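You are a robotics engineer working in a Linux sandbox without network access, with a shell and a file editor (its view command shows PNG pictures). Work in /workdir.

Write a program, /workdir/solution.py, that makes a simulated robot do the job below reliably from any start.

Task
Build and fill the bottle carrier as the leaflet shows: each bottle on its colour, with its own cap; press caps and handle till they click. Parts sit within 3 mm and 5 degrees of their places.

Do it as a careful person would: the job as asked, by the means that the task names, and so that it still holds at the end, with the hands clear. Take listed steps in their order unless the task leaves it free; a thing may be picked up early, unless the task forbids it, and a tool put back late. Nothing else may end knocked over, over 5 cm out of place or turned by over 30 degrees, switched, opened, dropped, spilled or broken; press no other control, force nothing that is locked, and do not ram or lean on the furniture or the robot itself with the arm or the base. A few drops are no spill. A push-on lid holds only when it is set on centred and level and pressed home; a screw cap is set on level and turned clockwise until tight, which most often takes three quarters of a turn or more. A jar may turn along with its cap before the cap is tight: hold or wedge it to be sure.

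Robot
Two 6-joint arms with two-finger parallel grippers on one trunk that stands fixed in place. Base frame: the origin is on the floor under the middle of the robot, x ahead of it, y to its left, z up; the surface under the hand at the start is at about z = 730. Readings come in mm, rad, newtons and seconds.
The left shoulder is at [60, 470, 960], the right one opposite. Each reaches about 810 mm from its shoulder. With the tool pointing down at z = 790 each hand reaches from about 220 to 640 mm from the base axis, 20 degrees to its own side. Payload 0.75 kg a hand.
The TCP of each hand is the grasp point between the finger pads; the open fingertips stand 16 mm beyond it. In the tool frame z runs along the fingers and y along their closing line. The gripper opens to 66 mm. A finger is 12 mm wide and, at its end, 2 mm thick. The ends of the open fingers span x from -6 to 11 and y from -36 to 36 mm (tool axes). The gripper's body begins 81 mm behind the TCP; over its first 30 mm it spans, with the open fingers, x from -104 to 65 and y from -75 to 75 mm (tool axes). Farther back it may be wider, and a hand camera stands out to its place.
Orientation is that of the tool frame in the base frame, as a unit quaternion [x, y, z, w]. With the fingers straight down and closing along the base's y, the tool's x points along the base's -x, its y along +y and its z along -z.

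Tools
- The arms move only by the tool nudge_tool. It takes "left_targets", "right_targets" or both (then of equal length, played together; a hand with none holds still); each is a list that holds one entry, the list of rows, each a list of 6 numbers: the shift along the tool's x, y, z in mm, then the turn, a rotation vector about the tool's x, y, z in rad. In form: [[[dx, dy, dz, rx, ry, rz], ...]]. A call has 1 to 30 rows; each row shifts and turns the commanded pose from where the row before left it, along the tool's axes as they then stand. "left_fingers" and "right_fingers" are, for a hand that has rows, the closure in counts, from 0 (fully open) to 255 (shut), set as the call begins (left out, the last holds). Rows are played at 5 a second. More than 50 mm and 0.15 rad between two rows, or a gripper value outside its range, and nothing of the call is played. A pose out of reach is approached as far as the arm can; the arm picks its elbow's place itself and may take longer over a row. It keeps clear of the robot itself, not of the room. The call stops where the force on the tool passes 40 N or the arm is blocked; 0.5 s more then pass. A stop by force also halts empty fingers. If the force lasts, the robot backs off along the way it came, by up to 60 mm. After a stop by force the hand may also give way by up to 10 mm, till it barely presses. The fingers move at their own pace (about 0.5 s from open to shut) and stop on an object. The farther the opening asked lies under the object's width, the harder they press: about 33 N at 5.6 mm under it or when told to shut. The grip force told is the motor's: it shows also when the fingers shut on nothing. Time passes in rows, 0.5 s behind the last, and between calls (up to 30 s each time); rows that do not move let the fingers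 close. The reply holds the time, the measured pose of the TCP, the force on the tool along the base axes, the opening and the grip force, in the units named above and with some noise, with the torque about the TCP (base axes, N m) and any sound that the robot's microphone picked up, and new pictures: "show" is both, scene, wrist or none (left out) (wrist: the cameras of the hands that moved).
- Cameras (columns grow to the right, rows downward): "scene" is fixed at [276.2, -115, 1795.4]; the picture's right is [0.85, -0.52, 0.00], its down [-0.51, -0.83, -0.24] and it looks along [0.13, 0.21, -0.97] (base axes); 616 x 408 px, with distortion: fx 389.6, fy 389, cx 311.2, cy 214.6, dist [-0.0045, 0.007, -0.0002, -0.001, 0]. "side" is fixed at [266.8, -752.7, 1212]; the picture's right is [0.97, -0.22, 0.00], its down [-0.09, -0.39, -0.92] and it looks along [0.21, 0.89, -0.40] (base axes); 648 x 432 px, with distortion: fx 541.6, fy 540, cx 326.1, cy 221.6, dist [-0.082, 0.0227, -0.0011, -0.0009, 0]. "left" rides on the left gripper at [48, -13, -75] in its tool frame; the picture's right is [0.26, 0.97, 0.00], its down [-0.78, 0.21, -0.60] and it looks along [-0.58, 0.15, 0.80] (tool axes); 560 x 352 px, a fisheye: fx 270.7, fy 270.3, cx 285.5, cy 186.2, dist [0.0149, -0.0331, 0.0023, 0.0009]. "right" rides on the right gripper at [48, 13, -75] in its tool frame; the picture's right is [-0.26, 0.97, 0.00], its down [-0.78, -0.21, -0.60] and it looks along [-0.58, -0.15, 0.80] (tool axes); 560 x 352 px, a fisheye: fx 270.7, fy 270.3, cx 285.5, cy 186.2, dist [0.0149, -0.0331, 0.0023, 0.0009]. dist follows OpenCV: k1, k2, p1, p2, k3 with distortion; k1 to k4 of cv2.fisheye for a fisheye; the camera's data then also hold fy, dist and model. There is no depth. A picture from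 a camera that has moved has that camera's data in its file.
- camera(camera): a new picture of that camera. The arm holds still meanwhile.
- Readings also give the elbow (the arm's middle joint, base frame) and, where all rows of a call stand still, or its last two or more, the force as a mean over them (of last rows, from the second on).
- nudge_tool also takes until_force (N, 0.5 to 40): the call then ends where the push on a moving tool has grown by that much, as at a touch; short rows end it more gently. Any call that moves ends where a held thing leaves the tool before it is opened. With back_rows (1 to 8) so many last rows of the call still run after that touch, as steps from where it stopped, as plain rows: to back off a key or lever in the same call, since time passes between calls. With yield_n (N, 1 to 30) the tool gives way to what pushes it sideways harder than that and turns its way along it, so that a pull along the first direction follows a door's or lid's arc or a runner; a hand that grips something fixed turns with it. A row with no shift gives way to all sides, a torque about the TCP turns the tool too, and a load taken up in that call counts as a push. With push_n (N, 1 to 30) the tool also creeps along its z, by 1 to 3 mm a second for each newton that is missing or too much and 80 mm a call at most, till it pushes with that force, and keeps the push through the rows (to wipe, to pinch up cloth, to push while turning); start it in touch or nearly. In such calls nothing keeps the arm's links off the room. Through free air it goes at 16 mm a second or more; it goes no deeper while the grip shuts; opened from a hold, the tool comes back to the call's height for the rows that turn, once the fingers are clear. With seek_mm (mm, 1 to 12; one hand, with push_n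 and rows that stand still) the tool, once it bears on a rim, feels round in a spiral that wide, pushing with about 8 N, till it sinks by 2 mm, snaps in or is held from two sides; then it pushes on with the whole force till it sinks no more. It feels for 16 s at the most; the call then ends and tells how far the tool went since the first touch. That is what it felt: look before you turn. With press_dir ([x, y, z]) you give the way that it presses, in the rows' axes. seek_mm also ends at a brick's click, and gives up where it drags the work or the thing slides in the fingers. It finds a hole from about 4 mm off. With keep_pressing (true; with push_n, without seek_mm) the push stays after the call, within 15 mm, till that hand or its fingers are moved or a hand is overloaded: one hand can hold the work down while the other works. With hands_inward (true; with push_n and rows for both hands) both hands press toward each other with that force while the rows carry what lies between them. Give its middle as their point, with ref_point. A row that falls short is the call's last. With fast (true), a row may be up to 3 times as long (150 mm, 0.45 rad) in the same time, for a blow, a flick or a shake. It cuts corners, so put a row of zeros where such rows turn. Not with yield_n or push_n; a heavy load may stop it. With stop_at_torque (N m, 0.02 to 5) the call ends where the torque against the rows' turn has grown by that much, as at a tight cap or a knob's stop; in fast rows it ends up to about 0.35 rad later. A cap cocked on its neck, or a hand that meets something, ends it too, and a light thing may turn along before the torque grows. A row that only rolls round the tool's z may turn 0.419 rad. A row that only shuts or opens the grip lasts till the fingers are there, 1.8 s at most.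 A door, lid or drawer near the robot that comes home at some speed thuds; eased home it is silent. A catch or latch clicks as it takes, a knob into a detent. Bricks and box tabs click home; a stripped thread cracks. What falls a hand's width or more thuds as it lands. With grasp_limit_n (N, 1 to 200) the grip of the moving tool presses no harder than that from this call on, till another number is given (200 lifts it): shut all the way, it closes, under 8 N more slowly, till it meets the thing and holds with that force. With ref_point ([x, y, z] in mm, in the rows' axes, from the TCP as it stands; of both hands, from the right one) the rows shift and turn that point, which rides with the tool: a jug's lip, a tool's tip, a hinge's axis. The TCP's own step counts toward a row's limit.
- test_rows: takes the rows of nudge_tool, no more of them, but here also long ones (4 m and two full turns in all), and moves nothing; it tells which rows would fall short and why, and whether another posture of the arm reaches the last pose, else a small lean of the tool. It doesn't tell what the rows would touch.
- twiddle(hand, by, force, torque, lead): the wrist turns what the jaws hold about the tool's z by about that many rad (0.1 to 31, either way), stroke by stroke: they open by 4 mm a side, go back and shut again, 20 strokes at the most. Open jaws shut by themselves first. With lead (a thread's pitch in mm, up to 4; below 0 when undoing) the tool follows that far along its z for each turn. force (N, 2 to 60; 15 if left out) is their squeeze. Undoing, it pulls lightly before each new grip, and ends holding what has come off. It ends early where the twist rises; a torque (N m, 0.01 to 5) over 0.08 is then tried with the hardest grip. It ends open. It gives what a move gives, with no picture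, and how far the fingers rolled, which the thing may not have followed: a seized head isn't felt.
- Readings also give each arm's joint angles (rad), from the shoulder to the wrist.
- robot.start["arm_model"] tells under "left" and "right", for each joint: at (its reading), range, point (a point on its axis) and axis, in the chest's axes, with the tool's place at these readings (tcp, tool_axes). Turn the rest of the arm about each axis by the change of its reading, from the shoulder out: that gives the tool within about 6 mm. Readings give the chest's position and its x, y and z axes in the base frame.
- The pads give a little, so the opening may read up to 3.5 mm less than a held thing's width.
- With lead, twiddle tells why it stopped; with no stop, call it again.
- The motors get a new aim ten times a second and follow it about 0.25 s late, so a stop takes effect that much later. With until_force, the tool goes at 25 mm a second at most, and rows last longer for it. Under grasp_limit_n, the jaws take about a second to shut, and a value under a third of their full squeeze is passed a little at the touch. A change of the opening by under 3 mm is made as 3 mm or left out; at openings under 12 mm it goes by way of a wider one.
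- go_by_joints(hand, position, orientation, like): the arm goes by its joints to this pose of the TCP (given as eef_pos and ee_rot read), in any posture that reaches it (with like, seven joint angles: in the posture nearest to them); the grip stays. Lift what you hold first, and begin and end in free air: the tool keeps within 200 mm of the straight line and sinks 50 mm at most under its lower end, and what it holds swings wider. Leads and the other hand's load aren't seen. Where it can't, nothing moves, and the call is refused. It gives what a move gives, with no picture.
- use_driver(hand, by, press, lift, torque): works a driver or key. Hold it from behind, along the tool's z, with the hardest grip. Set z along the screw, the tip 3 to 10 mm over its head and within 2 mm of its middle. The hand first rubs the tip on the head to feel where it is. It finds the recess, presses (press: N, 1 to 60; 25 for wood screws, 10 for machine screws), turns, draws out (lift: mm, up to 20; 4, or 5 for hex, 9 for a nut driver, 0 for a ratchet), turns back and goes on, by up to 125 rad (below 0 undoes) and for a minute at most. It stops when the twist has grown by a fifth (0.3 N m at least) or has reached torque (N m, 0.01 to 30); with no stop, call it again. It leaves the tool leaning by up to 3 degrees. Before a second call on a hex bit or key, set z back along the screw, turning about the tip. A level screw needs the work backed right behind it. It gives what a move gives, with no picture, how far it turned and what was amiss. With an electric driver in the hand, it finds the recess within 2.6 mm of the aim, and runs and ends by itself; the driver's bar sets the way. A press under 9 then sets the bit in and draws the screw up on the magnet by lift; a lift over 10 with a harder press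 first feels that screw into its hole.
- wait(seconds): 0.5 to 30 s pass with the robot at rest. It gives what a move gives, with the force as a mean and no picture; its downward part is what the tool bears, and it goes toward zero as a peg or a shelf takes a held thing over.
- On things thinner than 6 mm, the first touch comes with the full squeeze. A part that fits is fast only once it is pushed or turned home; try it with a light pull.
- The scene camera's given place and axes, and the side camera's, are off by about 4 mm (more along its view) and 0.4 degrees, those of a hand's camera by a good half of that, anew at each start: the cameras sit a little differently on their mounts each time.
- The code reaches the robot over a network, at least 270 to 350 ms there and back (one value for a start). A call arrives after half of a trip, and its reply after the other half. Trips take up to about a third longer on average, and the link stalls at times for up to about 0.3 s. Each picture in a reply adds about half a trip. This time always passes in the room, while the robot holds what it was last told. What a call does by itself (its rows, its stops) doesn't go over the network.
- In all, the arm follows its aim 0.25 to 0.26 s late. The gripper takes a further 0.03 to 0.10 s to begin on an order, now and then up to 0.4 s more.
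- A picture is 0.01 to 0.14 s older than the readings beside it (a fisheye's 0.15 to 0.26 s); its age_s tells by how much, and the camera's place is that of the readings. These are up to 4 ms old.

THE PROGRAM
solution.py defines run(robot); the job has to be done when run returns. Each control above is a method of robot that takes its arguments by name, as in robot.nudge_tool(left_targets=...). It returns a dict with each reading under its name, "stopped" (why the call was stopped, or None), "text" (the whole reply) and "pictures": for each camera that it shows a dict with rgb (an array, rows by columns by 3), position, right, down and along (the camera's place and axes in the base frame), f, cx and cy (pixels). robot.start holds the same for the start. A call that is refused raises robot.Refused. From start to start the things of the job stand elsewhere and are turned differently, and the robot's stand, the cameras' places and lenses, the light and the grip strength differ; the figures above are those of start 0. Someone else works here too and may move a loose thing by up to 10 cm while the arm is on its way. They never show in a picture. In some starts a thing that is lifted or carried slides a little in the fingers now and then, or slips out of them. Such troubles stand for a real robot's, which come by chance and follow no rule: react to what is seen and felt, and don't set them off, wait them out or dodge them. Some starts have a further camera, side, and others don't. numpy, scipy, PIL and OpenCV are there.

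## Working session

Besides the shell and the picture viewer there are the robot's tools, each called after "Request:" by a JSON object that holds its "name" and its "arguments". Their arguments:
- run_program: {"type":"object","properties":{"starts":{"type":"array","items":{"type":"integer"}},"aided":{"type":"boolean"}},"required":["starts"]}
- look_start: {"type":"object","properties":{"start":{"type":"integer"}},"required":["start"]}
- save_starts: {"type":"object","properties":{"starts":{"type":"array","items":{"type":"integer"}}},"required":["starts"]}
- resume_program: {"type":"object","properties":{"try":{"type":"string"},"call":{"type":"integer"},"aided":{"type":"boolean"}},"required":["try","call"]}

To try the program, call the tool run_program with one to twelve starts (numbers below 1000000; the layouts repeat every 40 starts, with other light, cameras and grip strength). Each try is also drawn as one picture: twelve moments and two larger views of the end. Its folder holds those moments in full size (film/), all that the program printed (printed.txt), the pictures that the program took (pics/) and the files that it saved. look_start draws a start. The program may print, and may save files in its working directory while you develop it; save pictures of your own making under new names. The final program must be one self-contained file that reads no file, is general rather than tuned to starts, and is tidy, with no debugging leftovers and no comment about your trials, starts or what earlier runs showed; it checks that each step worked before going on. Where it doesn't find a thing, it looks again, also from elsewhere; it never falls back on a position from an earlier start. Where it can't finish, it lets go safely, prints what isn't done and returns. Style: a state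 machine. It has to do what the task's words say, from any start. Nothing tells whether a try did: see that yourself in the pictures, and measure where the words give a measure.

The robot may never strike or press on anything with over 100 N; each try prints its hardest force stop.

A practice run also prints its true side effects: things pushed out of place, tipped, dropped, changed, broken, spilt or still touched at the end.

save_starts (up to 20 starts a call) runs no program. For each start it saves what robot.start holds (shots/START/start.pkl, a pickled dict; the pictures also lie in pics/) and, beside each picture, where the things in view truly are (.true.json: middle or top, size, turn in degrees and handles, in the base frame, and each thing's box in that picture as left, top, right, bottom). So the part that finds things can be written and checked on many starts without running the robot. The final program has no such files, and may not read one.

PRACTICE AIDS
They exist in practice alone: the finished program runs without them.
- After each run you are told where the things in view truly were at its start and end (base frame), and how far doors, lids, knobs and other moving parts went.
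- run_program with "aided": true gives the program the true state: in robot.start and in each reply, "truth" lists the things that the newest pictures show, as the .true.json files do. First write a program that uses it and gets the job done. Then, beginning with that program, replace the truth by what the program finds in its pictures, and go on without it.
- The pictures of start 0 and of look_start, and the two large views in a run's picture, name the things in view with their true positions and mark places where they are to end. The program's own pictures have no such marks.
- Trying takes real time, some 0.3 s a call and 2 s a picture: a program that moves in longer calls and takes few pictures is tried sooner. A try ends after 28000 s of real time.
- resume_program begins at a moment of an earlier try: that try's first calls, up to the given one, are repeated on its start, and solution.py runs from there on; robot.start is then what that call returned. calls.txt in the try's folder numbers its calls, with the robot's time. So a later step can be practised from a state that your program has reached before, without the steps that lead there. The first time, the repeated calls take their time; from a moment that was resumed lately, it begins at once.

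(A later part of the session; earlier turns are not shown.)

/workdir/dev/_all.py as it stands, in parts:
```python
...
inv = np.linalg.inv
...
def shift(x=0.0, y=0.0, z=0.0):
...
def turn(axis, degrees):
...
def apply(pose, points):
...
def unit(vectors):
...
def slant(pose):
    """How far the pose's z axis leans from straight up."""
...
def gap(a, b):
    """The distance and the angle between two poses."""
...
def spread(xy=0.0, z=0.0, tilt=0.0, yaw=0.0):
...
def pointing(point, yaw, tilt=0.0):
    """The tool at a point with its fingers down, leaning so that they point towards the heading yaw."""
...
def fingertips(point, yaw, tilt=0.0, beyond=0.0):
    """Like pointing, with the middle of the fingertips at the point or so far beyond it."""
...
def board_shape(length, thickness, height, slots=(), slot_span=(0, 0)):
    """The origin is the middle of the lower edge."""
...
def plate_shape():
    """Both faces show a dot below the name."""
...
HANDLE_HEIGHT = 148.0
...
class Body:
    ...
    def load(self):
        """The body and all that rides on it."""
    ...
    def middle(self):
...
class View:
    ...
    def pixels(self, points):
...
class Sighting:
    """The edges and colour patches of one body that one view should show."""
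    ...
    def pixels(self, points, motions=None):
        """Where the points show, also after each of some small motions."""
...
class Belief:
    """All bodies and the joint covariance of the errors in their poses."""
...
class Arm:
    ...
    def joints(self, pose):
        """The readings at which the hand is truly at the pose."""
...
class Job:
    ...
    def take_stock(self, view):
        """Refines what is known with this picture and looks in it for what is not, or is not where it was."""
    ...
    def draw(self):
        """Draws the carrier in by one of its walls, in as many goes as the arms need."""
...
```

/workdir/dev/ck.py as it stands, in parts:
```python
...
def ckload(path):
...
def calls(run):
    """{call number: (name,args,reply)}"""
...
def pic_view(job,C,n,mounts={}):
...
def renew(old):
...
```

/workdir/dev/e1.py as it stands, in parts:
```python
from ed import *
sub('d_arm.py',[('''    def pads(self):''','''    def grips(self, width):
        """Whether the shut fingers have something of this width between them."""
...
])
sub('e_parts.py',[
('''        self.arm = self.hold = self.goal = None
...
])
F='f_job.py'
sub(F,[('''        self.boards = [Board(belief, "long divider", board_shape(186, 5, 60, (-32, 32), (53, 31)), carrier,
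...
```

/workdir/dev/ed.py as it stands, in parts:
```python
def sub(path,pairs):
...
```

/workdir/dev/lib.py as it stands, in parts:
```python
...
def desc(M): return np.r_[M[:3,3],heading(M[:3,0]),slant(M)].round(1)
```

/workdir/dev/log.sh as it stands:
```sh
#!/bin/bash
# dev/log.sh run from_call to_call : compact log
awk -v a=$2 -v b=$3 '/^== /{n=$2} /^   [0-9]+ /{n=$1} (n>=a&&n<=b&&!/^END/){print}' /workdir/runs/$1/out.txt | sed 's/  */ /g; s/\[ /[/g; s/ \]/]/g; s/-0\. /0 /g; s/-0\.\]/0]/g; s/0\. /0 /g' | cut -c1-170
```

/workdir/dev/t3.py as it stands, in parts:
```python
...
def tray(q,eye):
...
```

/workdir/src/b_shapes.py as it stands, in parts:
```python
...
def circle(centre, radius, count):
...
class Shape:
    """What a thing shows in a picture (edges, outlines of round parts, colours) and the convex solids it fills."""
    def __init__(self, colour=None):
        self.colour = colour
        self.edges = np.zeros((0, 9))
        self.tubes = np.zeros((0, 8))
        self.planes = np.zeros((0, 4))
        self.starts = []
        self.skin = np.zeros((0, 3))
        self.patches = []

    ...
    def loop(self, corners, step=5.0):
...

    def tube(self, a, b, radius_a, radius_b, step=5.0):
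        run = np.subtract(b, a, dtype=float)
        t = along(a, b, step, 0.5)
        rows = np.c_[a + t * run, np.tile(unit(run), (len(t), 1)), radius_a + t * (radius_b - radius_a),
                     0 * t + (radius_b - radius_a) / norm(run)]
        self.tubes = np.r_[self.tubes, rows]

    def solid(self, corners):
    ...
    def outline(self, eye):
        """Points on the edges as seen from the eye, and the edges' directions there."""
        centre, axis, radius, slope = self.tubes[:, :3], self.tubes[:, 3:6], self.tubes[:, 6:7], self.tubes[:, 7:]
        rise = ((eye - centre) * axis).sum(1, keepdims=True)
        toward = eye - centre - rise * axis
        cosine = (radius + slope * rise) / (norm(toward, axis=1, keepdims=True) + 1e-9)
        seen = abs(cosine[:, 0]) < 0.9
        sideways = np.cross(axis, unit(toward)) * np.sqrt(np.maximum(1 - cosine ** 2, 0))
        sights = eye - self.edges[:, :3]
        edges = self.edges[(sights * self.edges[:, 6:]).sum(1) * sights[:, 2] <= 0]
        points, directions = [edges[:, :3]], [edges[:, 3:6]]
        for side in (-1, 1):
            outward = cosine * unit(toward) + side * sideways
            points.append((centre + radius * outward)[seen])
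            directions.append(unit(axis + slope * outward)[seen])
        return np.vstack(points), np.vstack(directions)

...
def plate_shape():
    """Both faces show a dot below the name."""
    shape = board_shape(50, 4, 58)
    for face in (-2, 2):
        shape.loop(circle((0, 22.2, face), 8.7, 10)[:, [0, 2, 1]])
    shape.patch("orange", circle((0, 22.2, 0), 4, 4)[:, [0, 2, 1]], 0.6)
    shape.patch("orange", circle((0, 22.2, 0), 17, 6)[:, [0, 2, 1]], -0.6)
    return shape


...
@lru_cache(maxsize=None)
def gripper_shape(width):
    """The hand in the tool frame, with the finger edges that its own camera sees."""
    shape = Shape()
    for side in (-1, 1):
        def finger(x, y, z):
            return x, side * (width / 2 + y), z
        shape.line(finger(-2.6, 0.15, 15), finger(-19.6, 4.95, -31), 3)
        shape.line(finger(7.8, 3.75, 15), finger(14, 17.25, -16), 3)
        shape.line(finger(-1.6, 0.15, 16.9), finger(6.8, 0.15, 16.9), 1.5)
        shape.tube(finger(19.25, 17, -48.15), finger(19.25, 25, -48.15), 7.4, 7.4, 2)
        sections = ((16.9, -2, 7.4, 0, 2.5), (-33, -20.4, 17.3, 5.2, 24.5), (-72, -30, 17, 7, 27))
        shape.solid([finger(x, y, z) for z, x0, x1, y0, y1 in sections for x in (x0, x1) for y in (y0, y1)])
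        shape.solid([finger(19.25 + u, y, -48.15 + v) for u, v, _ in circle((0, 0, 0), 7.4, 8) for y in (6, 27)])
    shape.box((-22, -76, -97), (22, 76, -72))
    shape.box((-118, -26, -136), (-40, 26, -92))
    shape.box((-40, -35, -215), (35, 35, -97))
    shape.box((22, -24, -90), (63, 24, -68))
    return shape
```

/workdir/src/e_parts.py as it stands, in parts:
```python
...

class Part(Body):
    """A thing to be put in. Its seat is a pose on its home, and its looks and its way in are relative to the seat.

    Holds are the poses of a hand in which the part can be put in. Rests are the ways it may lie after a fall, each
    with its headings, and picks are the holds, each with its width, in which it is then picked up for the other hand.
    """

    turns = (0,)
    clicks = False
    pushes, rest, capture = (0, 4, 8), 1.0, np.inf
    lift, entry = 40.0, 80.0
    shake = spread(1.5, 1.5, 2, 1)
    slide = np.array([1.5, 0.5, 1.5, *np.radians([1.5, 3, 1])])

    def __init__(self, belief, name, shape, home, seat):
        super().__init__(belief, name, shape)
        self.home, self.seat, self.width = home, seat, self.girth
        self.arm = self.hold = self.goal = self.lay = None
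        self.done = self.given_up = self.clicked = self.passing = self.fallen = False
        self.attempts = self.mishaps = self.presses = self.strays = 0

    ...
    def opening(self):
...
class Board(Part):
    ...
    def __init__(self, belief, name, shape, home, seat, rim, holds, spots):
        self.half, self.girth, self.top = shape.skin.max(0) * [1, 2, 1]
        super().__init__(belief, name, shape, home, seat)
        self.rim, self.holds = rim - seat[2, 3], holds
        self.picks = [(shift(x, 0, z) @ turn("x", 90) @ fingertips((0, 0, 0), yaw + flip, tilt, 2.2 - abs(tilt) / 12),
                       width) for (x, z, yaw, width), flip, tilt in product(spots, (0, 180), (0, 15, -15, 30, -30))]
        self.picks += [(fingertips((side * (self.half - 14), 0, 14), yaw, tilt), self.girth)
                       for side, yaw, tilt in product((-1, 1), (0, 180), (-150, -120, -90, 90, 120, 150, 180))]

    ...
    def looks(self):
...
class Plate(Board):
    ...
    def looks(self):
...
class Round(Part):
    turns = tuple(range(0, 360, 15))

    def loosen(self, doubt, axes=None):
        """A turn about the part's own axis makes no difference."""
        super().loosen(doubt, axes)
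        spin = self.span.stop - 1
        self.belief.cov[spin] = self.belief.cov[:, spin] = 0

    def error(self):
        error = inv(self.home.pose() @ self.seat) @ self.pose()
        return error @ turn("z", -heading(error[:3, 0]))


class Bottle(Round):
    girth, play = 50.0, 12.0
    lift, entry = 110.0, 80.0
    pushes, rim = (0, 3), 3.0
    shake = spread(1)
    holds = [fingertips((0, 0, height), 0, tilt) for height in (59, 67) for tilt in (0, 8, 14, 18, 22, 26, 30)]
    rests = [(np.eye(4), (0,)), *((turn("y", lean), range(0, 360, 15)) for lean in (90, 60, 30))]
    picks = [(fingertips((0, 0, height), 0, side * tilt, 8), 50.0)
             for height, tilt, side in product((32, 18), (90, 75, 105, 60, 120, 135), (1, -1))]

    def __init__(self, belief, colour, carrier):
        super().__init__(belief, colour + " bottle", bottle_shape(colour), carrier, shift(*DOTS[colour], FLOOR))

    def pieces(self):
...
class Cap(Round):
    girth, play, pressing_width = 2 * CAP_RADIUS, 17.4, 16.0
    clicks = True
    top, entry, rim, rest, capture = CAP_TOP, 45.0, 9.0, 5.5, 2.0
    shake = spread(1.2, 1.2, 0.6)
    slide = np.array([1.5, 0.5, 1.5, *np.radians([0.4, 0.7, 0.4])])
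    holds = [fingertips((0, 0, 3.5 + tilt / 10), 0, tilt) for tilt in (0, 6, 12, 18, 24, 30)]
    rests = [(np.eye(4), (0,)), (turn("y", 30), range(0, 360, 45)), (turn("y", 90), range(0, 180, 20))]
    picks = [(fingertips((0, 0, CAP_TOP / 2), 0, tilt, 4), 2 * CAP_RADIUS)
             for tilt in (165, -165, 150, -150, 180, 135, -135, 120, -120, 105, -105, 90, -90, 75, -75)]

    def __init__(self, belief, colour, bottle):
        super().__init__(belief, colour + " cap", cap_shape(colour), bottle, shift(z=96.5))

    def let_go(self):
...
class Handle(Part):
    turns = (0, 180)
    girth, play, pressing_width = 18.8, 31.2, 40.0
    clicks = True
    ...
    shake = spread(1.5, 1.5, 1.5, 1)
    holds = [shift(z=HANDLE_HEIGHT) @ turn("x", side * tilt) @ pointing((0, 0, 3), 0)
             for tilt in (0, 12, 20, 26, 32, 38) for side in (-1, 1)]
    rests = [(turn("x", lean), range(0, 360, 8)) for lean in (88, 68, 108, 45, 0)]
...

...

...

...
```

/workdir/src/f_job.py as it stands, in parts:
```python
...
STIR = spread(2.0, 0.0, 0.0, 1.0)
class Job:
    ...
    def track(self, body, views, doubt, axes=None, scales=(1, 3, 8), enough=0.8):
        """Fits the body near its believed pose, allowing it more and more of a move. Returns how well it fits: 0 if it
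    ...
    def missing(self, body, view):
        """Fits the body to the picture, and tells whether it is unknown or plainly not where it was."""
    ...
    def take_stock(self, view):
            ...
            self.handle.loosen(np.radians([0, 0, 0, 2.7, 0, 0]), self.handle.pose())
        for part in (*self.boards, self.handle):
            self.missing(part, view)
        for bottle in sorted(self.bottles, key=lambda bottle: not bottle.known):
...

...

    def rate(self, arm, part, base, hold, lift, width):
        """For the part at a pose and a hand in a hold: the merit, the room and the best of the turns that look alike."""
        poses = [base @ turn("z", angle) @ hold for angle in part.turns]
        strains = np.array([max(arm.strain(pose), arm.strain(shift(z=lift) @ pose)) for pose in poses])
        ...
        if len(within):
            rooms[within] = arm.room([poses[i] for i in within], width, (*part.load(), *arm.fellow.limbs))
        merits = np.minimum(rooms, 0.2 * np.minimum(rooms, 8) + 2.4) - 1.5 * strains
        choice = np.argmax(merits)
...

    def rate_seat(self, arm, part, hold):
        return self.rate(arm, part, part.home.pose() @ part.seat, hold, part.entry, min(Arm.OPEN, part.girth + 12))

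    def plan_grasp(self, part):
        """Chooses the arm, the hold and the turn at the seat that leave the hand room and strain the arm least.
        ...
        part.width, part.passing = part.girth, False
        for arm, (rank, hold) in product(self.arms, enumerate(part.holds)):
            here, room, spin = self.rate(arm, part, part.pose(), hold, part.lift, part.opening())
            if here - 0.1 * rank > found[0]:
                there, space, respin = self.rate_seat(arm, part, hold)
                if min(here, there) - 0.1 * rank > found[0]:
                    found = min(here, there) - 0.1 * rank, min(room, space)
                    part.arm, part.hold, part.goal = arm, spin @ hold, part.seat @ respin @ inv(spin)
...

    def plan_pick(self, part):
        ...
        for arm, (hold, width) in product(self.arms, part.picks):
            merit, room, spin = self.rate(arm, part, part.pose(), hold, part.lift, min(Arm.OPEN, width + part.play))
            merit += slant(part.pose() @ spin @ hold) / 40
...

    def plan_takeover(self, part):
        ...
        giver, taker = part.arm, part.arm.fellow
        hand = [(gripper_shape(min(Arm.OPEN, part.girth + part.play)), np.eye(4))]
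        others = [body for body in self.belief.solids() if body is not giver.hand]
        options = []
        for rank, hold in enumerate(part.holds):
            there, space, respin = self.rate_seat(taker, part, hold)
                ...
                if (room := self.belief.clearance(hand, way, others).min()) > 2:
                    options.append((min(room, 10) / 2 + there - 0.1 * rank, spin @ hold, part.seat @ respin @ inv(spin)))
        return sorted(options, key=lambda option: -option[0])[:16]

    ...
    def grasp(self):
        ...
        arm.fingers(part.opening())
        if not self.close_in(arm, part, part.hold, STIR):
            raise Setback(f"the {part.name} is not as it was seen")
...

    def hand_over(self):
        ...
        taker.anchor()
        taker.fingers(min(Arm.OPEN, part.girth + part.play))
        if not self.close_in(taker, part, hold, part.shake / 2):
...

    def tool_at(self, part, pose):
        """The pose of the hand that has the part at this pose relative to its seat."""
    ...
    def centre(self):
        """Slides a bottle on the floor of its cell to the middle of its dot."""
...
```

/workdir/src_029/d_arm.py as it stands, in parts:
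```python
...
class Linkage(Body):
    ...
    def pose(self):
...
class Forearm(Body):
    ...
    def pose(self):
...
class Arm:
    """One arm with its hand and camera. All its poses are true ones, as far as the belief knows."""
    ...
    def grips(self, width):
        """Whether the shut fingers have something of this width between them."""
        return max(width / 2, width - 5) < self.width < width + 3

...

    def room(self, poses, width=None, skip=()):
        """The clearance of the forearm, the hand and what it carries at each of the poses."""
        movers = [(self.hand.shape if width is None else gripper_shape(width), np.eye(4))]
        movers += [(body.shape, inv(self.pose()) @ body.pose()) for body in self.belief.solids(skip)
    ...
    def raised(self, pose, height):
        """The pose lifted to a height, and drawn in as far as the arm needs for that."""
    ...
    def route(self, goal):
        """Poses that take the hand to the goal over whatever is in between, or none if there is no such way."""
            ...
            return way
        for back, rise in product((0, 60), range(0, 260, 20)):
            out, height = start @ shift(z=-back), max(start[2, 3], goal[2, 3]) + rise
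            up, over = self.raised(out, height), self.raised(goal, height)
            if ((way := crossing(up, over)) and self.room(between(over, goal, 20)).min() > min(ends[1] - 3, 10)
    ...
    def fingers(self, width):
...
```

```bash
cd /workdir; grep -n "w 36.5 F" runs/02[789]_start*/out.txt; cd dev; python - <<'E'
from ed import *
sub('b_shapes.py',[('''        self.tubes = np.zeros((0, 8))
''','''        self.prints = np.zeros((0, 9))
        self.tubes = np.zeros((0, 8))
'''),
('''    def tube(self, a, b''','''    def dot(self, centre, radius):
        """A circle printed on a face that looks along y. It does not show from the side."""
        outward = circle((0, 0, 0), 1, 20)[:, [0, 2, 1]]
        facing = np.tile((0, np.sign(centre[1]), 0), (len(outward), 1))
        self.prints = np.r_[self.prints, np.c_[centre + radius * outward, np.cross(facing, outward), facing]]

    def tube(self, a, b'''),
('''        points, directions = [edges[:, :3]], [edges[:, 3:6]]
''','''        prints = self.prints[(unit(eye - self.prints[:, :3]) * self.prints[:, 6:]).sum(1) > 0.4]
        points, directions = [edges[:, :3], prints[:, :3]], [edges[:, 3:6], prints[:, 3:6]]
'''),
('''        shape.loop(circle((0, 22.2, face), 8.7, 10)[:, [0, 2, 1]])
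''','''        shape.dot((0, face, 22.2), 8.4)
'''),
('''def gripper_shape(width):
    """The hand in the tool frame, with the finger edges that its own camera sees."""
    shape = Shape()
    for side in (-1, 1):
        def finger(x, y, z):
            return x, side * (width / 2 + y), z
''','''def gripper_shape(width, closing=0.0):
    """The hand in the tool frame, with the finger edges that its own camera sees. The fingers fill all that they
    pass in closing by so much."""
    shape = Shape()
    for side in (-1, 1):
        def finger(x, y, z):
            return x, side * (width / 2 + y), z
'''),
('''        shape.solid([finger(x, y, z) for z, x0, x1, y0, y1 in sections for x in (x0, x1) for y in (y0, y1)])
''','''        shape.solid([finger(x, y, z) for z, x0, x1, y0, y1 in sections for x in (x0, x1) for y in (y0 - closing / 2, y1)])
''')])
sub('d_arm.py',[('''    def room(self, poses, width=None, skip=()):''','''    def room(self, poses, width=None, skip=(), closing=0.0):'''),
('gripper_shape(width), np.eye(4))]','gripper_shape(width, closing), np.eye(4))]'),
('< self.width < width + 3','< self.width < width + 1.3'),
('''        for back, rise in product((0, 60), range(0, 260, 20)):
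            out, height = start @ shift(z=-back), max(start[2, 3], goal[2, 3]) + rise
''','''        low, high = sorted([start[2, 3], goal[2, 3]])
        for back, height in product((0, 60), np.r_[high:high + 260:20, high - 30:low:-30]):
            out = start @ shift(z=-back)
''')])
sub('f_job.py',[('''    def rate(self, arm, part, base, hold, lift, width):
        """For the part at a pose and a hand in a hold: the merit, the room and the best of the turns that look alike."""
''','''    def rate(self, arm, part, base, hold, lift, width, opening):
        """For the part at a pose and a hand that closes on it in a hold: the merit, the room and the best of the turns
        that look alike."""
'''),
('''            rooms[within] = arm.room([poses[i] for i in within], width, (*part.load(), *arm.fellow.limbs))''','''            skip = *part.load(), *arm.fellow.limbs
            rooms[within] = arm.room([poses[i] for i in within], opening, skip, opening - width)'''),
('''        return self.rate(arm, part, part.home.pose() @ part.seat, hold, part.entry, min(Arm.OPEN, part.girth + 12))''','''        return self.rate(arm, part, part.home.pose() @ part.seat, hold, part.entry, part.girth, part.girth + 12)'''),
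('''hold, part.lift, part.opening())''','''hold, part.lift, part.girth, part.opening())'''),
('''            merit, room, spin = self.rate(arm, part, part.pose(), hold, part.lift, min(Arm.OPEN, width + part.play))''','''            opening = min(Arm.OPEN, width + part.play)
            merit, room, spin = self.rate(arm, part, part.pose(), hold, part.lift, width, opening)'''),
('''        hand = [(gripper_shape(min(Arm.OPEN, part.girth + part.play)), np.eye(4))]''','''        hand = [(gripper_shape(part.girth + part.play, part.play), np.eye(4))]'''),
('''        taker.fingers(min(Arm.OPEN, part.girth + part.play))''','''        taker.fingers(part.girth + part.play)''')])
sub('e_parts.py',[('''    holds = [fingertips((0, 0, 3.5 + tilt / 10), 0, tilt) for tilt in (0, 6, 12, 18, 24, 30)]''','''    holds = [fingertips((0, 0, height + tilt / 10), 0, tilt)
             for height, tilts in ((3.5, range(0, 36, 6)), (9, range(0, 24, 6))) for tilt in tilts]''')])
E
cat > t1.py <<'E'
from ck import *
import time
run='../runs/029_start25'
j=renew(ckload(run+'/ck/0439_carry.pkl')); p=j.part; a=p.arm
goal=a.raised(j.tool_at(p,p.looks()[0]),0); print(desc(a.pose()),desc(goal),a.room([a.pose(),goal])); t=time.time(); w=a.route(goal); print(len(w),time.time()-t,[x[:3,3].round() for x in w[:2]+w[-2:]])
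j=renew(ckload(run+'/ck/0583_choose.pkl'))
for c in j.caps[1:]:
    t=time.time(); r=j.plan_grasp(c); print(c.name,apply(inv(j.tray.pose()),c.pose()[:3,3]),r,c.arm.name,desc(c.pose()@c.hold),time.time()-t)
C=calls(run); j=renew(ckload(run+'/ck/0165_grasp.pkl'))
for n in (169,171):
    v=pic_view(j,C,n); j.right.hand.shape=gripper_shape(27.); print(j.track(j.part,[v],STIR))
v=pic_view(j,C,177); j.right.hand.shape=gripper_shape(66.); print(j.track(j.part,[v],STIR))
j=renew(ckload(run+'/ck/0209_release.pkl')); print([ (n,C[n][0]) for n in range(186,214) if C[n][0]=='camera'])
E
python t1.py
```

```text
runs/028_start11/out.txt:1269:   599 l fingers 254 w 36.5 F 33.0
[ 369.9    6.  1191.8 -178.2  120.9] [ 276.6   79.5  896.3 -113.7  166. ] [60.   15.05]
23 0.258211612701416 [array([ 370.,    6., 1192.]), array([ 363.,    9., 1189.]), array([ 239.,  -18., 1162.]), array([277.,  79., 896.])]
orange cap [-105.21  -81.68    5.57] 2.90689924130157 left [407.8 196.9 762.8 165.  168. ] 0.48175644874572754
yellow cap [-47.08  51.17   5.48] 3.999999999999858 left [469.3 328.8 755.9 165.  180. ] 0.3598766326904297
green cap [-95.    87.     6.03] 3.360425747291977 left [ 418.2  364.5  763.3 -135.   168. ] 0.2256612777709961
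blue cap [-47.08 -19.49   5.78] 4.087810529988445 left [467.5 258.4 757.  150.  174. ] 0.5048162937164307
purple cap [-94.96  16.31   6.17] 3.9999999999999716 left [421.2 293.3 756.6 150.  180. ] 0.38695573806762695
0.58
0.5959595959595959
0.7619047619047619
[(191, 'camera'), (192, 'camera'), (194, 'camera'), (195, 'camera'), (212, 'camera'), (213, 'camera')]
```

```bash
cd /workdir/dev; grep -n "plate\|Plate" ../src_028/*.py | head; ../dev/log.sh 028_start11 590 604 | cut -c1-130; cat > t1.py <<'E'
from ck import *
for run,ck,ns in (('../runs/029_start25','0165',(169,171)),):
  C=calls(run)
  for shape in (plate_shape(),board_shape(50,4,58)):
    j=renew(ckload(run+f'/ck/{ck}_grasp.pkl')); j.part.shape=shape
    for n in ns:
        v=pic_view(j,C,n); j.right.hand.shape=gripper_shape(27.); print(j.track(j.part,[v],STIR),len(Sighting(v,j.part).points))
        px=v.pixels(j.part.middle()); x,y=px.astype(int)
        cv2.imwrite(f'/tmp/p{n}_{len(shape.prints)}.png',draw(v,[j.part],5,(x-40,max(0,y-60),x+40,max(0,y-60)+160)))
E
python t1.py; python mont.py /tmp/m.png 4 1 /tmp/p169_40.png /tmp/p171_40.png /tmp/p169_0.png /tmp/p171_0.png
```

```text
../src_028/b_shapes.py:123:    """The origin is under the middle of the dots, x is the long way and the plate's holder is at -y."""
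../src_028/e_parts.py:59:    """A divider or the plate. One lower corner goes in first and draws the carrier into line for the other."""
../src_028/e_parts.py:91:class Plate(Board):
../src_028/e_parts.py:92:    """The plate finds its slot by sliding down the wall."""
../src_028/f_job.py:36:        self.boards += [Plate(belief, "name plate", board_shape(50, 4, 58), carrier, shift(0, -74.5, 12), 37.0, on_top)]
 590 l t1085 to [453. 284. 831.] err [-1.3 0.3 0.2] 0.3d F [0 0 1.] 
 obs purple cap 0591l q=0.90 [-0.2 -1.2 0 0 0 0]
 592 l t1088 to [453. 283. 778.] err [-0.1 1. 0.2] 0.3d F [0 1. 1.] 
 obs purple cap 0593l q=0.88 [0 -0.5 0 0 0 0.]
 594 l t1090 to [453. 282. 756.] err [1.2 1.1 0.4] 0.1d F [0 0 2.] 
 595 l t1091 to [453. 282. 756.] err [0.8 1.1 -0.2] 0.2d F [1. 0 2.] 
 596 l t1092 to [453. 282. 756.] err [-1.8 0.5 -0.9] 0.6d F [-1. 0 1.] 
 597 l t1093 to [453. 282. 756.] err [-1.7 -0.4 -1.8] 0.7d F [-1. 0 2.] 
 598 l t1094 to [453. 282. 756.] err [-0.3 -0.5 -1.6] 0.5d F [-1. 0 2.] 
 599 l fingers 254 w 36.5 F 33.0
 600 l t1102 to [453. 281. 794.] err [-0.7 3.4 -2.2] 0.7d F [-1. 0 -7.] 
== 600 carry purple cap t=1102 real=1225 cpu=97
 602 l t1112 to [295. -52. 897.] err [-1. 1.2 -3.6] 0.7d F [-3. 6. 1.] [16.5 0.9 41.4]
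 603 r t1115 to [394. -202. 965.] err [0.8 -0.4 -0.7] 0.5d F [6. 2. -2.] 
 obs yellow bottle 0605l q=0.98 [-0.4 0.2 0 0 0 0.]
 obs orange bottle 0605l q=0.93 [0.1 -0.1 0 0 0 0]
 obs short divider 0605l q=0.87 [0 0 0 0 0 0.]
 obs red bottle 0605l q=0.92 [0 0 0 0 0 0]
 obs yellow bottle 0606r q=0.96 [0.1 -0.1 0 0 0 0]
 obs blue bottle 0606r q=0.12 REJ 
 obs purple bottle 0605l+0606r q=0.84 [0.1 0.1 0 0 0 0.]
 obs purple cap 0605l+0606r q=0.81 [-0.5 1.6 -4.5 1.3 0.4 0]
0.58 100
0.5959595959595959 99
0.58 100
0.5959595959595959 99
```

View /tmp/m.png

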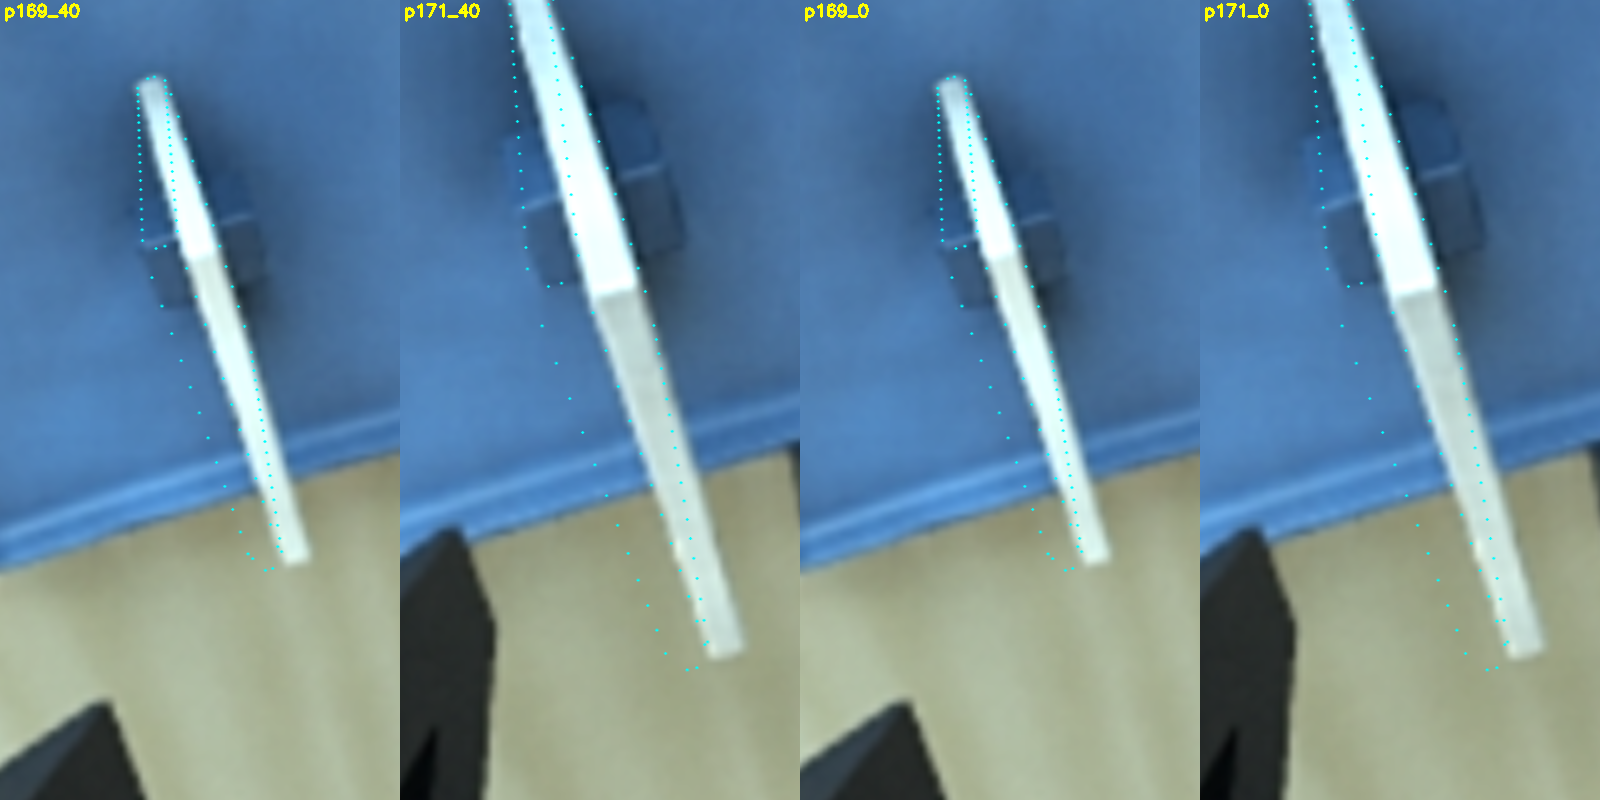

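```bash
cd /workdir; for s in 25 28; do grep -n "obs name plate" runs/029_start$s/out.txt | head -14 | sed 's/  */ /g'; echo; done; grep -n "obs name plate" runs/028_start11/out.txt | head -8 | sed 's/  */ /g'; cd dev; cat > t1.py <<'E'
from ck import *
run='../runs/029_start25'; C=calls(run)
for f in sorted(glob.glob(run+'/ck/0*'))[:26]:
    j=ckload(f); p=j.boards[3]
    if p.known: print(f[-20:],desc(p.pose()),desc(p.local), np.degrees(np.sqrt(np.diag(j.belief.cov)[p.span]))[3:])
print([ (n,t['centre'],t.get('tilt')) for n in (20,30,40,100,169) for t in C[n][2].get('truth') or [] if 'plate' in t['name']])
E
python t1.py
```

```text
43: obs name plate 0028r q=0.76 [-0.8 -0.7 -0. 0.1 -0.2 -0.1]
44: obs name plate 0028r q=0.91 [-0.4 3.6 0.1 5.2 -0.3 0.2]
51: obs name plate 0030r q=0.61 [ 1.5 -0.3 0. -0. -0.5 -0.1]
52: obs name plate 0030r q=0.84 [ 0.6 -3.2 0.3 -0.3 -1.7 0.8]
151: obs name plate 0069r q=0.70 REJ 
157: obs name plate 0071r q=0.58 REJ 
239: obs name plate 0116l q=0.62 REJ 
249: obs name plate 0119l q=0.76 [ 0. 0.2 -0. -0.1 0.2 -0.3]
272: obs name plate 0133l q=0.78 [-0.1 0. -0. -0.2 0.3 0. ]
303: obs name plate 0148l q=0.81 [-0. -0. 0. -0. 0. 0.1]
312: obs name plate 0151l q=0.83 [-0. -0. -0. -0. -0. 0.1]
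334: obs name plate 0164l q=0.81 [-0. -0. 0. -0.1 0.1 0.1]
347: obs name plate 0169r q=0.55 [ 0.8 -1.8 0.1 0.1 -0.3 -0.6]
348: obs name plate 0169r q=0.53 [ 0.9 -2. 0.1 0. -0.3 -0.8]

42: obs name plate 0028r q=0.95 [-0.7 -0.2 -0. 0.4 -0.7 0.2]
49: obs name plate 0030r q=0.84 [ 0.2 0.1 -0. 0.1 -0.1 -0.1]
103: obs name plate 0040r q=1.00 [-0. -0.2 -0. -0. 0.2 0.1]
145: obs name plate 0071r q=1.00 [-0.1 0.5 -0.2 -0.1 0.1 0.1]
151: obs name plate 0073r q=0.92 [-0.1 -0. 0. -0.1 0.1 -0. ]
289: obs name plate 0145l q=0.70 REJ 
298: obs name plate 0148l q=0.71 [ 0. 0. 0.1 -0. 0. 0. ]
319: obs name plate 0160l q=0.73 [ 0. -0. 0. -0. 0. -0.]
332: obs name plate 0165r q=0.73 [ 0.8 -0.8 -0. 0. -0. -0.4]
333: obs name plate 0165r q=0.73 [ 0.8 -0.8 -0. 0. -0. -0.5]
334: obs name plate 0165r q=0.72 [ 0.8 -0.9 -0. 0. -0. -0.5]
336: obs name plate 0167r q=0.89 [-0. -0.2 -0. -0. 0. 0.2]
353: obs name plate 0176l+0177r q=0.88 [ 0.4 0. 0.7 0.2 1.3 -0.6]
364: obs name plate 0179l+0180r q=0.84 [ 0.1 0.1 0.2 0.1 -0.8 0.2]

27: obs name plate 0019r q=1.00 [-0.1 -0.8 -0. 0.2 0.2 0.2]
34: obs name plate 0021r q=0.98 [-0.4 0.2 0. 0. 0.1 -0. ]
116: obs name plate 0033l q=0.77 [ 0.3 -0.2 0.2 -0.1 -0. -0.3]
161: obs name plate 0064r q=0.98 [ 0. 0.1 -0.2 -0.1 -0.1 0.2]
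167: obs name plate 0066r q=0.97 [-0.1 0.1 0. -0.1 -0. 0.2]
245: obs name plate 0104l q=0.72 [-0. -0. 0. -0. -0. -0.]
255: obs name plate 0107l q=0.76 [-0. -0. 0. -0. 0. -0.]
308: obs name plate 0139l q=0.74 [ 0. 0. 0. 0. -0. 0.]
t25/ck/0035_draw.pkl [ 452.3 -344.3  736.1  -89.3    5.4] [ 78.1 -83.5   6.2   0.9   5.3] [0.27 0.62 0.48]
k/0051_calibrate.pkl [ 452.4 -344.1  736.1  -89.4    5.3] [ 78.1 -83.5   6.2   0.9   5.3] [0.27 0.62 0.48]
t25/ck/0051_draw.pkl [ 452.4 -344.1  736.1  -89.4    5.3] [ 78.1 -83.5   6.2   0.9   5.3] [0.27 0.62 0.48]
5/ck/0064_choose.pkl [ 452.3 -344.2  736.1  -89.4    5.4] [ 78.1 -83.6   6.2   0.9   5.4] [0.26 0.62 0.48]
25/ck/0064_grasp.pkl [ 452.3 -344.2  736.1  -89.4    5.4] [ 78.1 -83.6   6.2   0.9   5.4] [0.26 0.62 0.48]
25/ck/0076_carry.pkl [ 452.4 -344.5  736.1  -89.4    5.3] [ 78.1 -83.5   6.2   0.9   5.3] [0.26 0.62 0.48]
5/ck/0086_insert.pkl [ 452.1 -344.8  736.1  -89.5    5.3] [ 78.1 -83.5   6.2   0.9   5.3] [0.26 0.62 0.48]
/ck/0096_release.pkl [ 452.1 -344.8  736.1  -89.5    5.3] [ 78.1 -83.5   6.2   0.9   5.3] [0.26 0.62 0.48]
25/ck/0100_check.pkl [ 452.1 -344.8  736.1  -89.5    5.3] [ 78.1 -83.5   6.2   0.9   5.3] [0.26 0.62 0.48]
5/ck/0100_choose.pkl [ 452.1 -344.8  736.1  -89.5    5.3] [ 78.1 -83.5   6.2   0.9   5.3] [0.26 0.62 0.48]
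25/ck/0100_grasp.pkl [ 452.1 -344.8  736.1  -89.5    5.3] [ 78.1 -83.5   6.2   0.9   5.3] [0.26 0.62 0.48]
25/ck/0111_carry.pkl [ 452.1 -344.9  736.1  -89.6    5.3] [ 78.1 -83.5   6.2   0.9   5.3] [0.25 0.62 0.48]
5/ck/0120_insert.pkl [ 452.6 -345.   736.   -89.8    5.1] [ 78.2 -83.3   6.1   0.6   5.1] [0.25 0.58 0.37]
/ck/0130_release.pkl [ 452.6 -345.   736.   -89.8    5.1] [ 78.2 -83.3   6.1   0.6   5.1] [0.25 0.58 0.37]
25/ck/0134_check.pkl [ 452.6 -344.9  736.   -89.8    4.9] [ 78.  -83.3   6.1   0.6   4.9] [0.24 0.54 0.31]
5/ck/0134_choose.pkl [ 452.6 -344.9  736.   -89.8    4.9] [ 78.  -83.3   6.1   0.6   4.9] [0.24 0.54 0.31]
25/ck/0134_grasp.pkl [ 452.6 -344.9  736.   -89.8    4.9] [ 78.  -83.3   6.1   0.6   4.9] [0.24 0.54 0.31]
25/ck/0143_carry.pkl [ 452.6 -344.9  736.   -89.8    4.9] [ 78.  -83.3   6.1   0.6   4.9] [0.24 0.54 0.31]
5/ck/0152_insert.pkl [ 452.7 -344.8  736.1  -89.5    4.8] [ 78.  -83.3   6.2   0.9   4.8] [0.22 0.5  0.27]
/ck/0161_release.pkl [ 452.7 -344.8  736.1  -89.5    4.8] [ 78.  -83.3   6.2   0.9   4.8] [0.22 0.5  0.27]
25/ck/0165_check.pkl [ 452.8 -344.7  736.2  -89.4    4.7] [ 78.  -83.3   6.2   0.9   4.7] [0.21 0.49 0.26]
5/ck/0165_choose.pkl [ 452.8 -344.7  736.2  -89.4    4.7] [ 78.  -83.3   6.2   0.9   4.7] [0.21 0.49 0.26]
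25/ck/0165_grasp.pkl [ 452.8 -344.7  736.2  -89.4    4.7] [ 78.  -83.3   6.2   0.9   4.7] [0.21 0.49 0.26]
[(20, [446.0, -345.0, 765.0], 0), (30, [446.0, -345.0, 765.0], 0), (40, [446.0, -345.0, 765.0], 0), (100, [446.0, -345.0, 765.0], 0), (169, [446.0, -345.0, 765.0], 0)]
```

```bash
cd /workdir/dev; cat > t1.py <<'E'
from ck import *
import re
_o=Belief.observe
def ob(self,b,*a,**k):
    q=_o(self,b,*a,**k)
    if b.name=='name plate' and q: print(f'{q:.2f}/{slant(b.pose()):.1f}',end=' ')
    return q
Belief.observe=ob
for run in sorted(glob.glob('../runs/029_start*')):
  C=calls(run); f=glob.glob(run+'/ck/*survey*')[0]; n0=int(f[-15:-11]); ns=[n for n in C if n>n0 and C[n][0]=='camera'][:2]
  for shape in (plate_shape(),board_shape(50,4,58)):
    j=renew(ckload(f)); j.boards[3].shape=shape; j.bottles=[]; j.caps=[]; j.tray.local=np.eye(4); j.right.hand.shape=gripper_shape(66.); j.left.linkage.angles=j.left.joints(pointing((300,330,1000),-30))
    print(run[-2:],len(shape.prints),end=': ')
    for n in ns: j.take_stock(pic_view(j,C,n)); print('|',end=' ')
    print(slant(j.boards[3].pose()).round(1))
E
python t1.py
```

```text
23 40: 0.93/0.0 | 0.75/0.2 0.80/0.2 | 0.2
23 0: 0.93/0.0 | 0.75/0.2 0.81/0.2 | 0.3
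24 40: 0.98/0.6 | 1.00/0.4 | 0.4
24 0: 0.98/0.6 | 1.00/0.4 | 0.4
25 40: 0.95/0.3 | 0.96/0.3 | 0.3
25 0: 0.95/0.3 | 0.96/0.3 | 0.3
26 40: 0.95/0.4 | 1.00/0.2 | 0.2
26 0: 0.95/0.4 | 1.00/0.2 | 0.2
27 40: 0.74/0.3 0.74/0.2 | 0.81/0.4 | 0.4
27 0: 0.74/0.3 0.74/0.2 | 0.80/0.4 0.82/0.3 | 0.4
28 40: 0.97/1.0 | 0.82/1.0 | 1.0
28 0: 0.97/1.0 | 0.81/1.0 | 1.0
29 40: 0.98/0.7 | 0.98/0.6 | 0.6
29 0: 0.98/0.7 | 0.97/0.6 | 0.6
30 40: 0.88/3.5 | 0.82/3.1 | 3.1
30 0: 0.88/3.5 | 0.81/3.1 | 3.1
```

```bash
cd /workdir/dev; python - <<'E'
from ck import *
C=calls('../runs/029_start30'); print([(t['centre'],t.get('tilt')) for t in C[30][2].get('truth') or [] if 'plate' in t['name']])
C=calls('../runs/028_start11'); print([(n,C[n][2]['left_grip_width']) for n in range(598,612)])
for n in (593,605,640): print([(t['name'],t['centre'],t.get('tilt')) for t in C[n][2].get('truth') or [] if 'tray' in t['name']])
E
python mont.py /tmp/m.png 3 .7 ../runs/028_start11/ov/{0591l,0593l,0605l}.jpg
```

```text
[([445.0, -363.0, 765.0], 0)]Traceback (most recent call last):
  File "<stdin>", line 3, in <module>
KeyError: 'left_grip_width'
```

View /tmp/m.png

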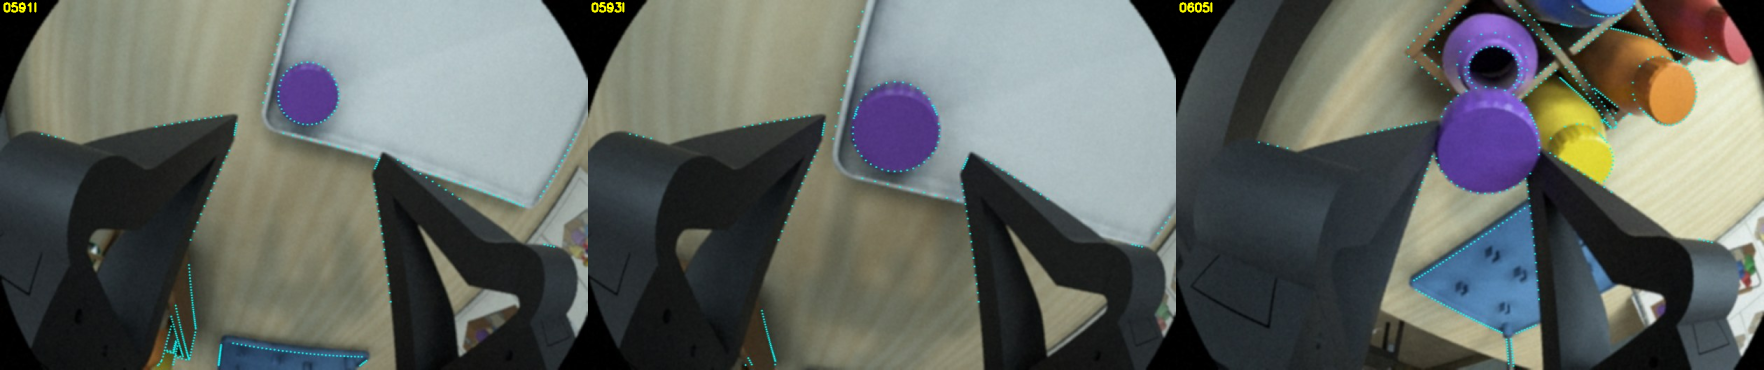

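```bash
cd /workdir/dev; python - <<'E'
from ed import *
sub('e_parts.py',[('''    holds = [fingertips((0, 0, height + tilt / 10), 0, tilt)
             for height, tilts in ((3.5, range(0, 36, 6)), (9, range(0, 24, 6))) for tilt in tilts]''','''    holds = (ranked(fingertips((0, 0, 3.5 + tilt / 10), 0, tilt) for tilt in (0, 6, 12, 18, 24, 30))
             + ranked((fingertips((0, 0, 9 + tilt / 10), 0, tilt) for tilt in (0, 6, 12, 18)), 3.4))'''),
('''class Part(Body):''','''def ranked(holds, cost=0.0):
    """Holds in the order of preference, each with its cost."""
    return [(cost + 0.1 * rank, hold) for rank, hold in enumerate(holds)]


class Part(Body):'''),
('''rim - seat[2, 3], holds''','''rim - seat[2, 3], ranked(holds)'''),
('''    holds = [fingertips((0, 0, height), 0, tilt) for height in (59, 67) for tilt in (0, 8, 14, 18, 22, 26, 30)]''','''    holds = ranked(fingertips((0, 0, height), 0, tilt) for height in (59, 67) for tilt in (0, 8, 14, 18, 22, 26, 30))'''),
('''    holds = [shift(z=HANDLE_HEIGHT) @ turn("x", side * tilt) @ pointing((0, 0, 3), 0)
             for tilt in (0, 12, 20, 26, 32, 38) for side in (-1, 1)]''','''    holds = ranked(shift(z=HANDLE_HEIGHT) @ turn("x", side * tilt) @ pointing((0, 0, 3), 0)
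                   for tilt in (0, 12, 20, 26, 32, 38) for side in (-1, 1))'''),
('''    shake = spread(1.5, 1.5, 2, 1)
''','''    stir, shake = spread(2, 0.3, 0.6, 1), spread(1.5, 1.5, 2, 1)
'''),
('''    turns = tuple(range(0, 360, 15))
''','''    turns = tuple(range(0, 360, 15))
    stir = spread(2)
''')])
sub('f_job.py',[('''        for arm, (rank, hold) in product(self.arms, enumerate(part.holds)):''','''        for arm, (cost, hold) in product(self.arms, part.holds):'''),
('''            if here - 0.1 * rank > found[0]:''','''            if here - cost > found[0]:'''),
('''                if min(here, there) - 0.1 * rank > found[0]:
                    found = min(here, there) - 0.1 * rank, min(room, space)''','''                if min(here, there) - cost > found[0]:
                    found = min(here, there) - cost, min(room, space)'''),
('''        for rank, hold in enumerate(part.holds):''','''        for cost, hold in part.holds:'''),
('''there - 0.1 * rank, spin''','''there - cost, spin'''),
('''part, part.hold, STIR)''','''part, part.hold, part.stir)'''),
('''        for part in (*self.boards, self.handle):
            self.missing(part, view)''','''        for body in (*self.boards, self.handle, self.tray):
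            self.missing(body, view)''')])
E
cat > t1.py <<'E'
from ck import *
for run in sorted(glob.glob('../runs/028_start*')):
    f=[l.split()[1] for l in open(run+'/out.txt') if l.startswith('==') and 'grasp' in l and ' cap ' in l]
    out=[]
    for n in f:
        j=renew(ckload(f'{run}/ck/{int(n):04d}_grasp.pkl')); c=j.part; old=c.hold
        r=j.plan_grasp(c); tip=apply(c.hold,(2.5,0,16.9))[2]; xy=apply(inv(j.tray.pose()),c.pose()[:3,3])
        out.append(f'({xy[0]:.0f},{xy[1]:.0f}) {r:.1f}'+(' HIGH' if tip>8 else '')+(' *' if gap(old,c.hold)[1]>1 else ''))
    print(run[-2:],' | '.join(out))
E
python -u t1.py
```

```text
11 (-43,-85) 4.0 | (-199,-53) 4.0 | (-117,148) 4.2 * | (-92,92) 3.2 | (-79,34) 4.0 | (-44,-15) 4.0 | (-104,-87) -0.5 *
12 (-44,-85) 4.2 | (-174,-138) 4.1 | (-109,-157) 4.0 | (-44,55) 4.0 | (-129,152) 4.2 * | (-107,-26) 4.0 | (-102,84) 1.3
13 (-45,-88) 4.0 | (-237,-86) 4.0 | (-45,52) 4.2 | (-93,88) 3.9 | (-68,-17) 4.0 | (-168,-35) 4.1 *
14 (-44,-92) 4.0 | (-185,-91) 4.0 | (-133,135) 4.2 | (-107,74) 4.0 | (-45,-21) 4.0 | (-186,-20) 4.1
15 (-45,-85) 4.2 * | (-200,-105) 4.0 | (-44,55) 4.0 | (-92,91) 2.7 * | (-45,-15) 4.1 * | (-246,-17) 4.0
16 (-44,-86) 4.2 * | (25,-58) 4.2 | (-106,11) 4.0 | (-44,55) 4.0 | (-283,-191) 3.5 | (-283,-191) 4.0 | (-283,-191) 3.9 | (-283,-191) 3.7 | (-283,-191) 3.7 | (-50,171) 4.0
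17 (-45,-88) 4.1 | (-92,-52) 4.0 | (-89,23) 4.0 | (-45,53) 4.0 | (-93,89) 3.6 * | (-45,-18) 4.0 | (-193,-77) 4.0
18 (-43,-84) 4.0 | (-189,-54) 4.0 | (-44,56) 4.2 | (-92,92) 2.9 | (-44,-14) 4.0 | (-152,-168) 4.1 *
19 (-44,-89) 4.0 | (-89,-141) 4.0 | (-45,52) 4.2 | (-95,54) 4.0 | (-44,-18) 4.0 | (-183,-78) 4.1 *
20 (-44,-85) 4.2 * | (-241,-87) 4.0 | (-45,56) 4.0 | (-92,92) 2.9 * | (-45,-15) 4.0 | (-197,58) 4.0
21 (-44,-85) 4.0 | (-240,-20) 4.0 | (-44,56) 4.2 * | (-98,41) 4.0 | (-44,-15) 4.0 | (-242,-117) 4.2 * | (-241,-117) 4.2 * | (-241,-117) 4.2 * | (-241,-117) 4.2 * | (-241,-117) 4.2 * | (-241,-117) 4.2 * | (-241,-117) 4.2 *
22 (-46,-85) 4.2 * | (-94,-48) 4.0 | (-44,55) 4.0 | (-92,92) 3.0 * | (-45,-15) 4.0 | (-192,-92) 4.0
```

```bash
cd /workdir/dev; python - <<'E'
from ed import *
sub('f_job.py',[('''+ 2.4) - 1.5 * strains''','''+ 2.4) - 5 * (rooms < 0) - 1.5 * strains''')])
E
export OMP_NUM_THREADS=1; sed -i "s/glob.glob('..\/runs\/028_start\*')/glob.glob('..\/runs\/028_start1[12]')/" t1.py; python -u t1.py; timeout 400 python -u fake.py "[7]" | tail -5; cat t_fall.py | head -40; cat sum.sh sum2.sh; cd ..; dev/build.sh "DROP=lambda p,r: isinstance(p,Board) and r.random()<0.45; UNTIL='job.setbacks>5 or job.boards[3].done or PX.n>520'"
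```

```text
11 (-43,-85) 4.0 | (-199,-53) 4.0 | (-117,148) 4.2 * | (-92,92) 3.2 | (-79,34) 4.0 | (-44,-15) 4.0 | (-104,-87) 0.6 *
12 (-44,-85) 4.2 | (-174,-138) 4.1 | (-109,-157) 4.0 | (-44,55) 4.0 | (-129,152) 4.2 * | (-107,-26) 4.0 | (-102,84) 1.3
The carrier is built and filled.
7 26s [306.  24. -90.] [306.  24. -90.] loR48/2 shR10/10 shR0/10 naR0/6 grL22/9 puL14/6 orL8/6 yeL14/6 reL0/7 blL0/7 reL0/4 orL0/4 yeL12/4 blL0/4 puL6/4 grL0/2 haR20/30 []
"""kinematic test of picks and hand-overs"""
from fake import *
s=int(sys.argv[1]); rng=np.random.default_rng(s)
job=make(s)
job.rummage=lambda *a:True
Cap.mistaken=lambda s,v:False
todo={'long divider':0,'short divider':0,'name plate':0,'bottle':1,'cap':None,'handle':0}
out=[]; t=time.time()
while job.state:
    st=job.state
    if st=='check': job.part.local=job.part.goal.copy()
    if st=='carry' and not job.part.fallen:
        p=job.part; key=next((k for k in todo if k in p.name))
        if key in('cap','bottle') and rng.random()<.5: pass
        else:
            if key=='cap': rest=[turn('x',180),turn('y',90)][rng.integers(2)]
            else: rest=p.rests[todo[key]][0]
            for _ in range(200):
                P=shift(rng.uniform(250,600),rng.uniform(-350,400))@turn('z',rng.uniform(0,360))@rest
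                P=shift(z=TABLE-apply(P,p.shape.skin)[:,2].min())@P
                if job.belief.clearance([(p.shape,np.eye(4))],[P@shift(0,0,0)],(p,job.room,*job.left.limbs,*job.right.limbs))[0]>15 and apply(P,p.shape.skin)[:,0].min()>195: break
            p.parent=None; p.local=P; p.fallen=True; job.state='choose'; out.append(f'\n  drop {p.name} {p.middle().round()} sl{slant(P):.0f}')
            for a in job.arms:
                def fingers(w,a=a):
                    a.width=w if w else (job.part.width if a is job.part.arm else job.part.girth); a.hand.shape=gripper_shape(a.width); a.opening=w
                a.fingers=fingers
            continue
    t0=time.time(); job.step()
    if st=='choose' and job.state=='grasp' and job.part.fallen: out.append(f"{job.part.arm.name[0].upper()} pass={job.part.passing} w{job.part.width:.0f} tilt{180-slant(job.part.pose()@job.part.hold):.0f} {time.time()-t0:.0f}s")
    if st=='hand_over': out.append(f'HO->{job.state} {job.part.middle().round()} {time.time()-t0:.0f}s')
print(s,f'{time.time()-t:.0f}s',' '.join(out),job.warn[:5])
#!/bin/bash
# dev/sum.sh run : states only, with setbacks and checks
grep -v "^ \|^END" /workdir/runs/$1/out.txt | awk '/^== /{ if($3=="grasp"||$3=="recover"||$3=="locate"||$3=="inspect"||$3=="finish"||$3=="draw") printf "%s:%s ",$2,substr($3,1,4); last=$0; next} {print}END{print last}' | sed 's/  */ /g; s/\[ /[/g; s/ \]/]/g; s/-0\. /0 /g; s/CHECK //' | cut -c1-${2:-150}
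#!/bin/bash
# only the irregular events of a run
/workdir/dev/sum.sh $1 ${2:-150} | grep -v "^[0-9:draw ]*:gras [a-z ]* True False \[[^]]*\] $" | grep -v "^[0-9]*:gras [a-z]* cap True False" | grep -v "^[a-z]* cap True True" 
```

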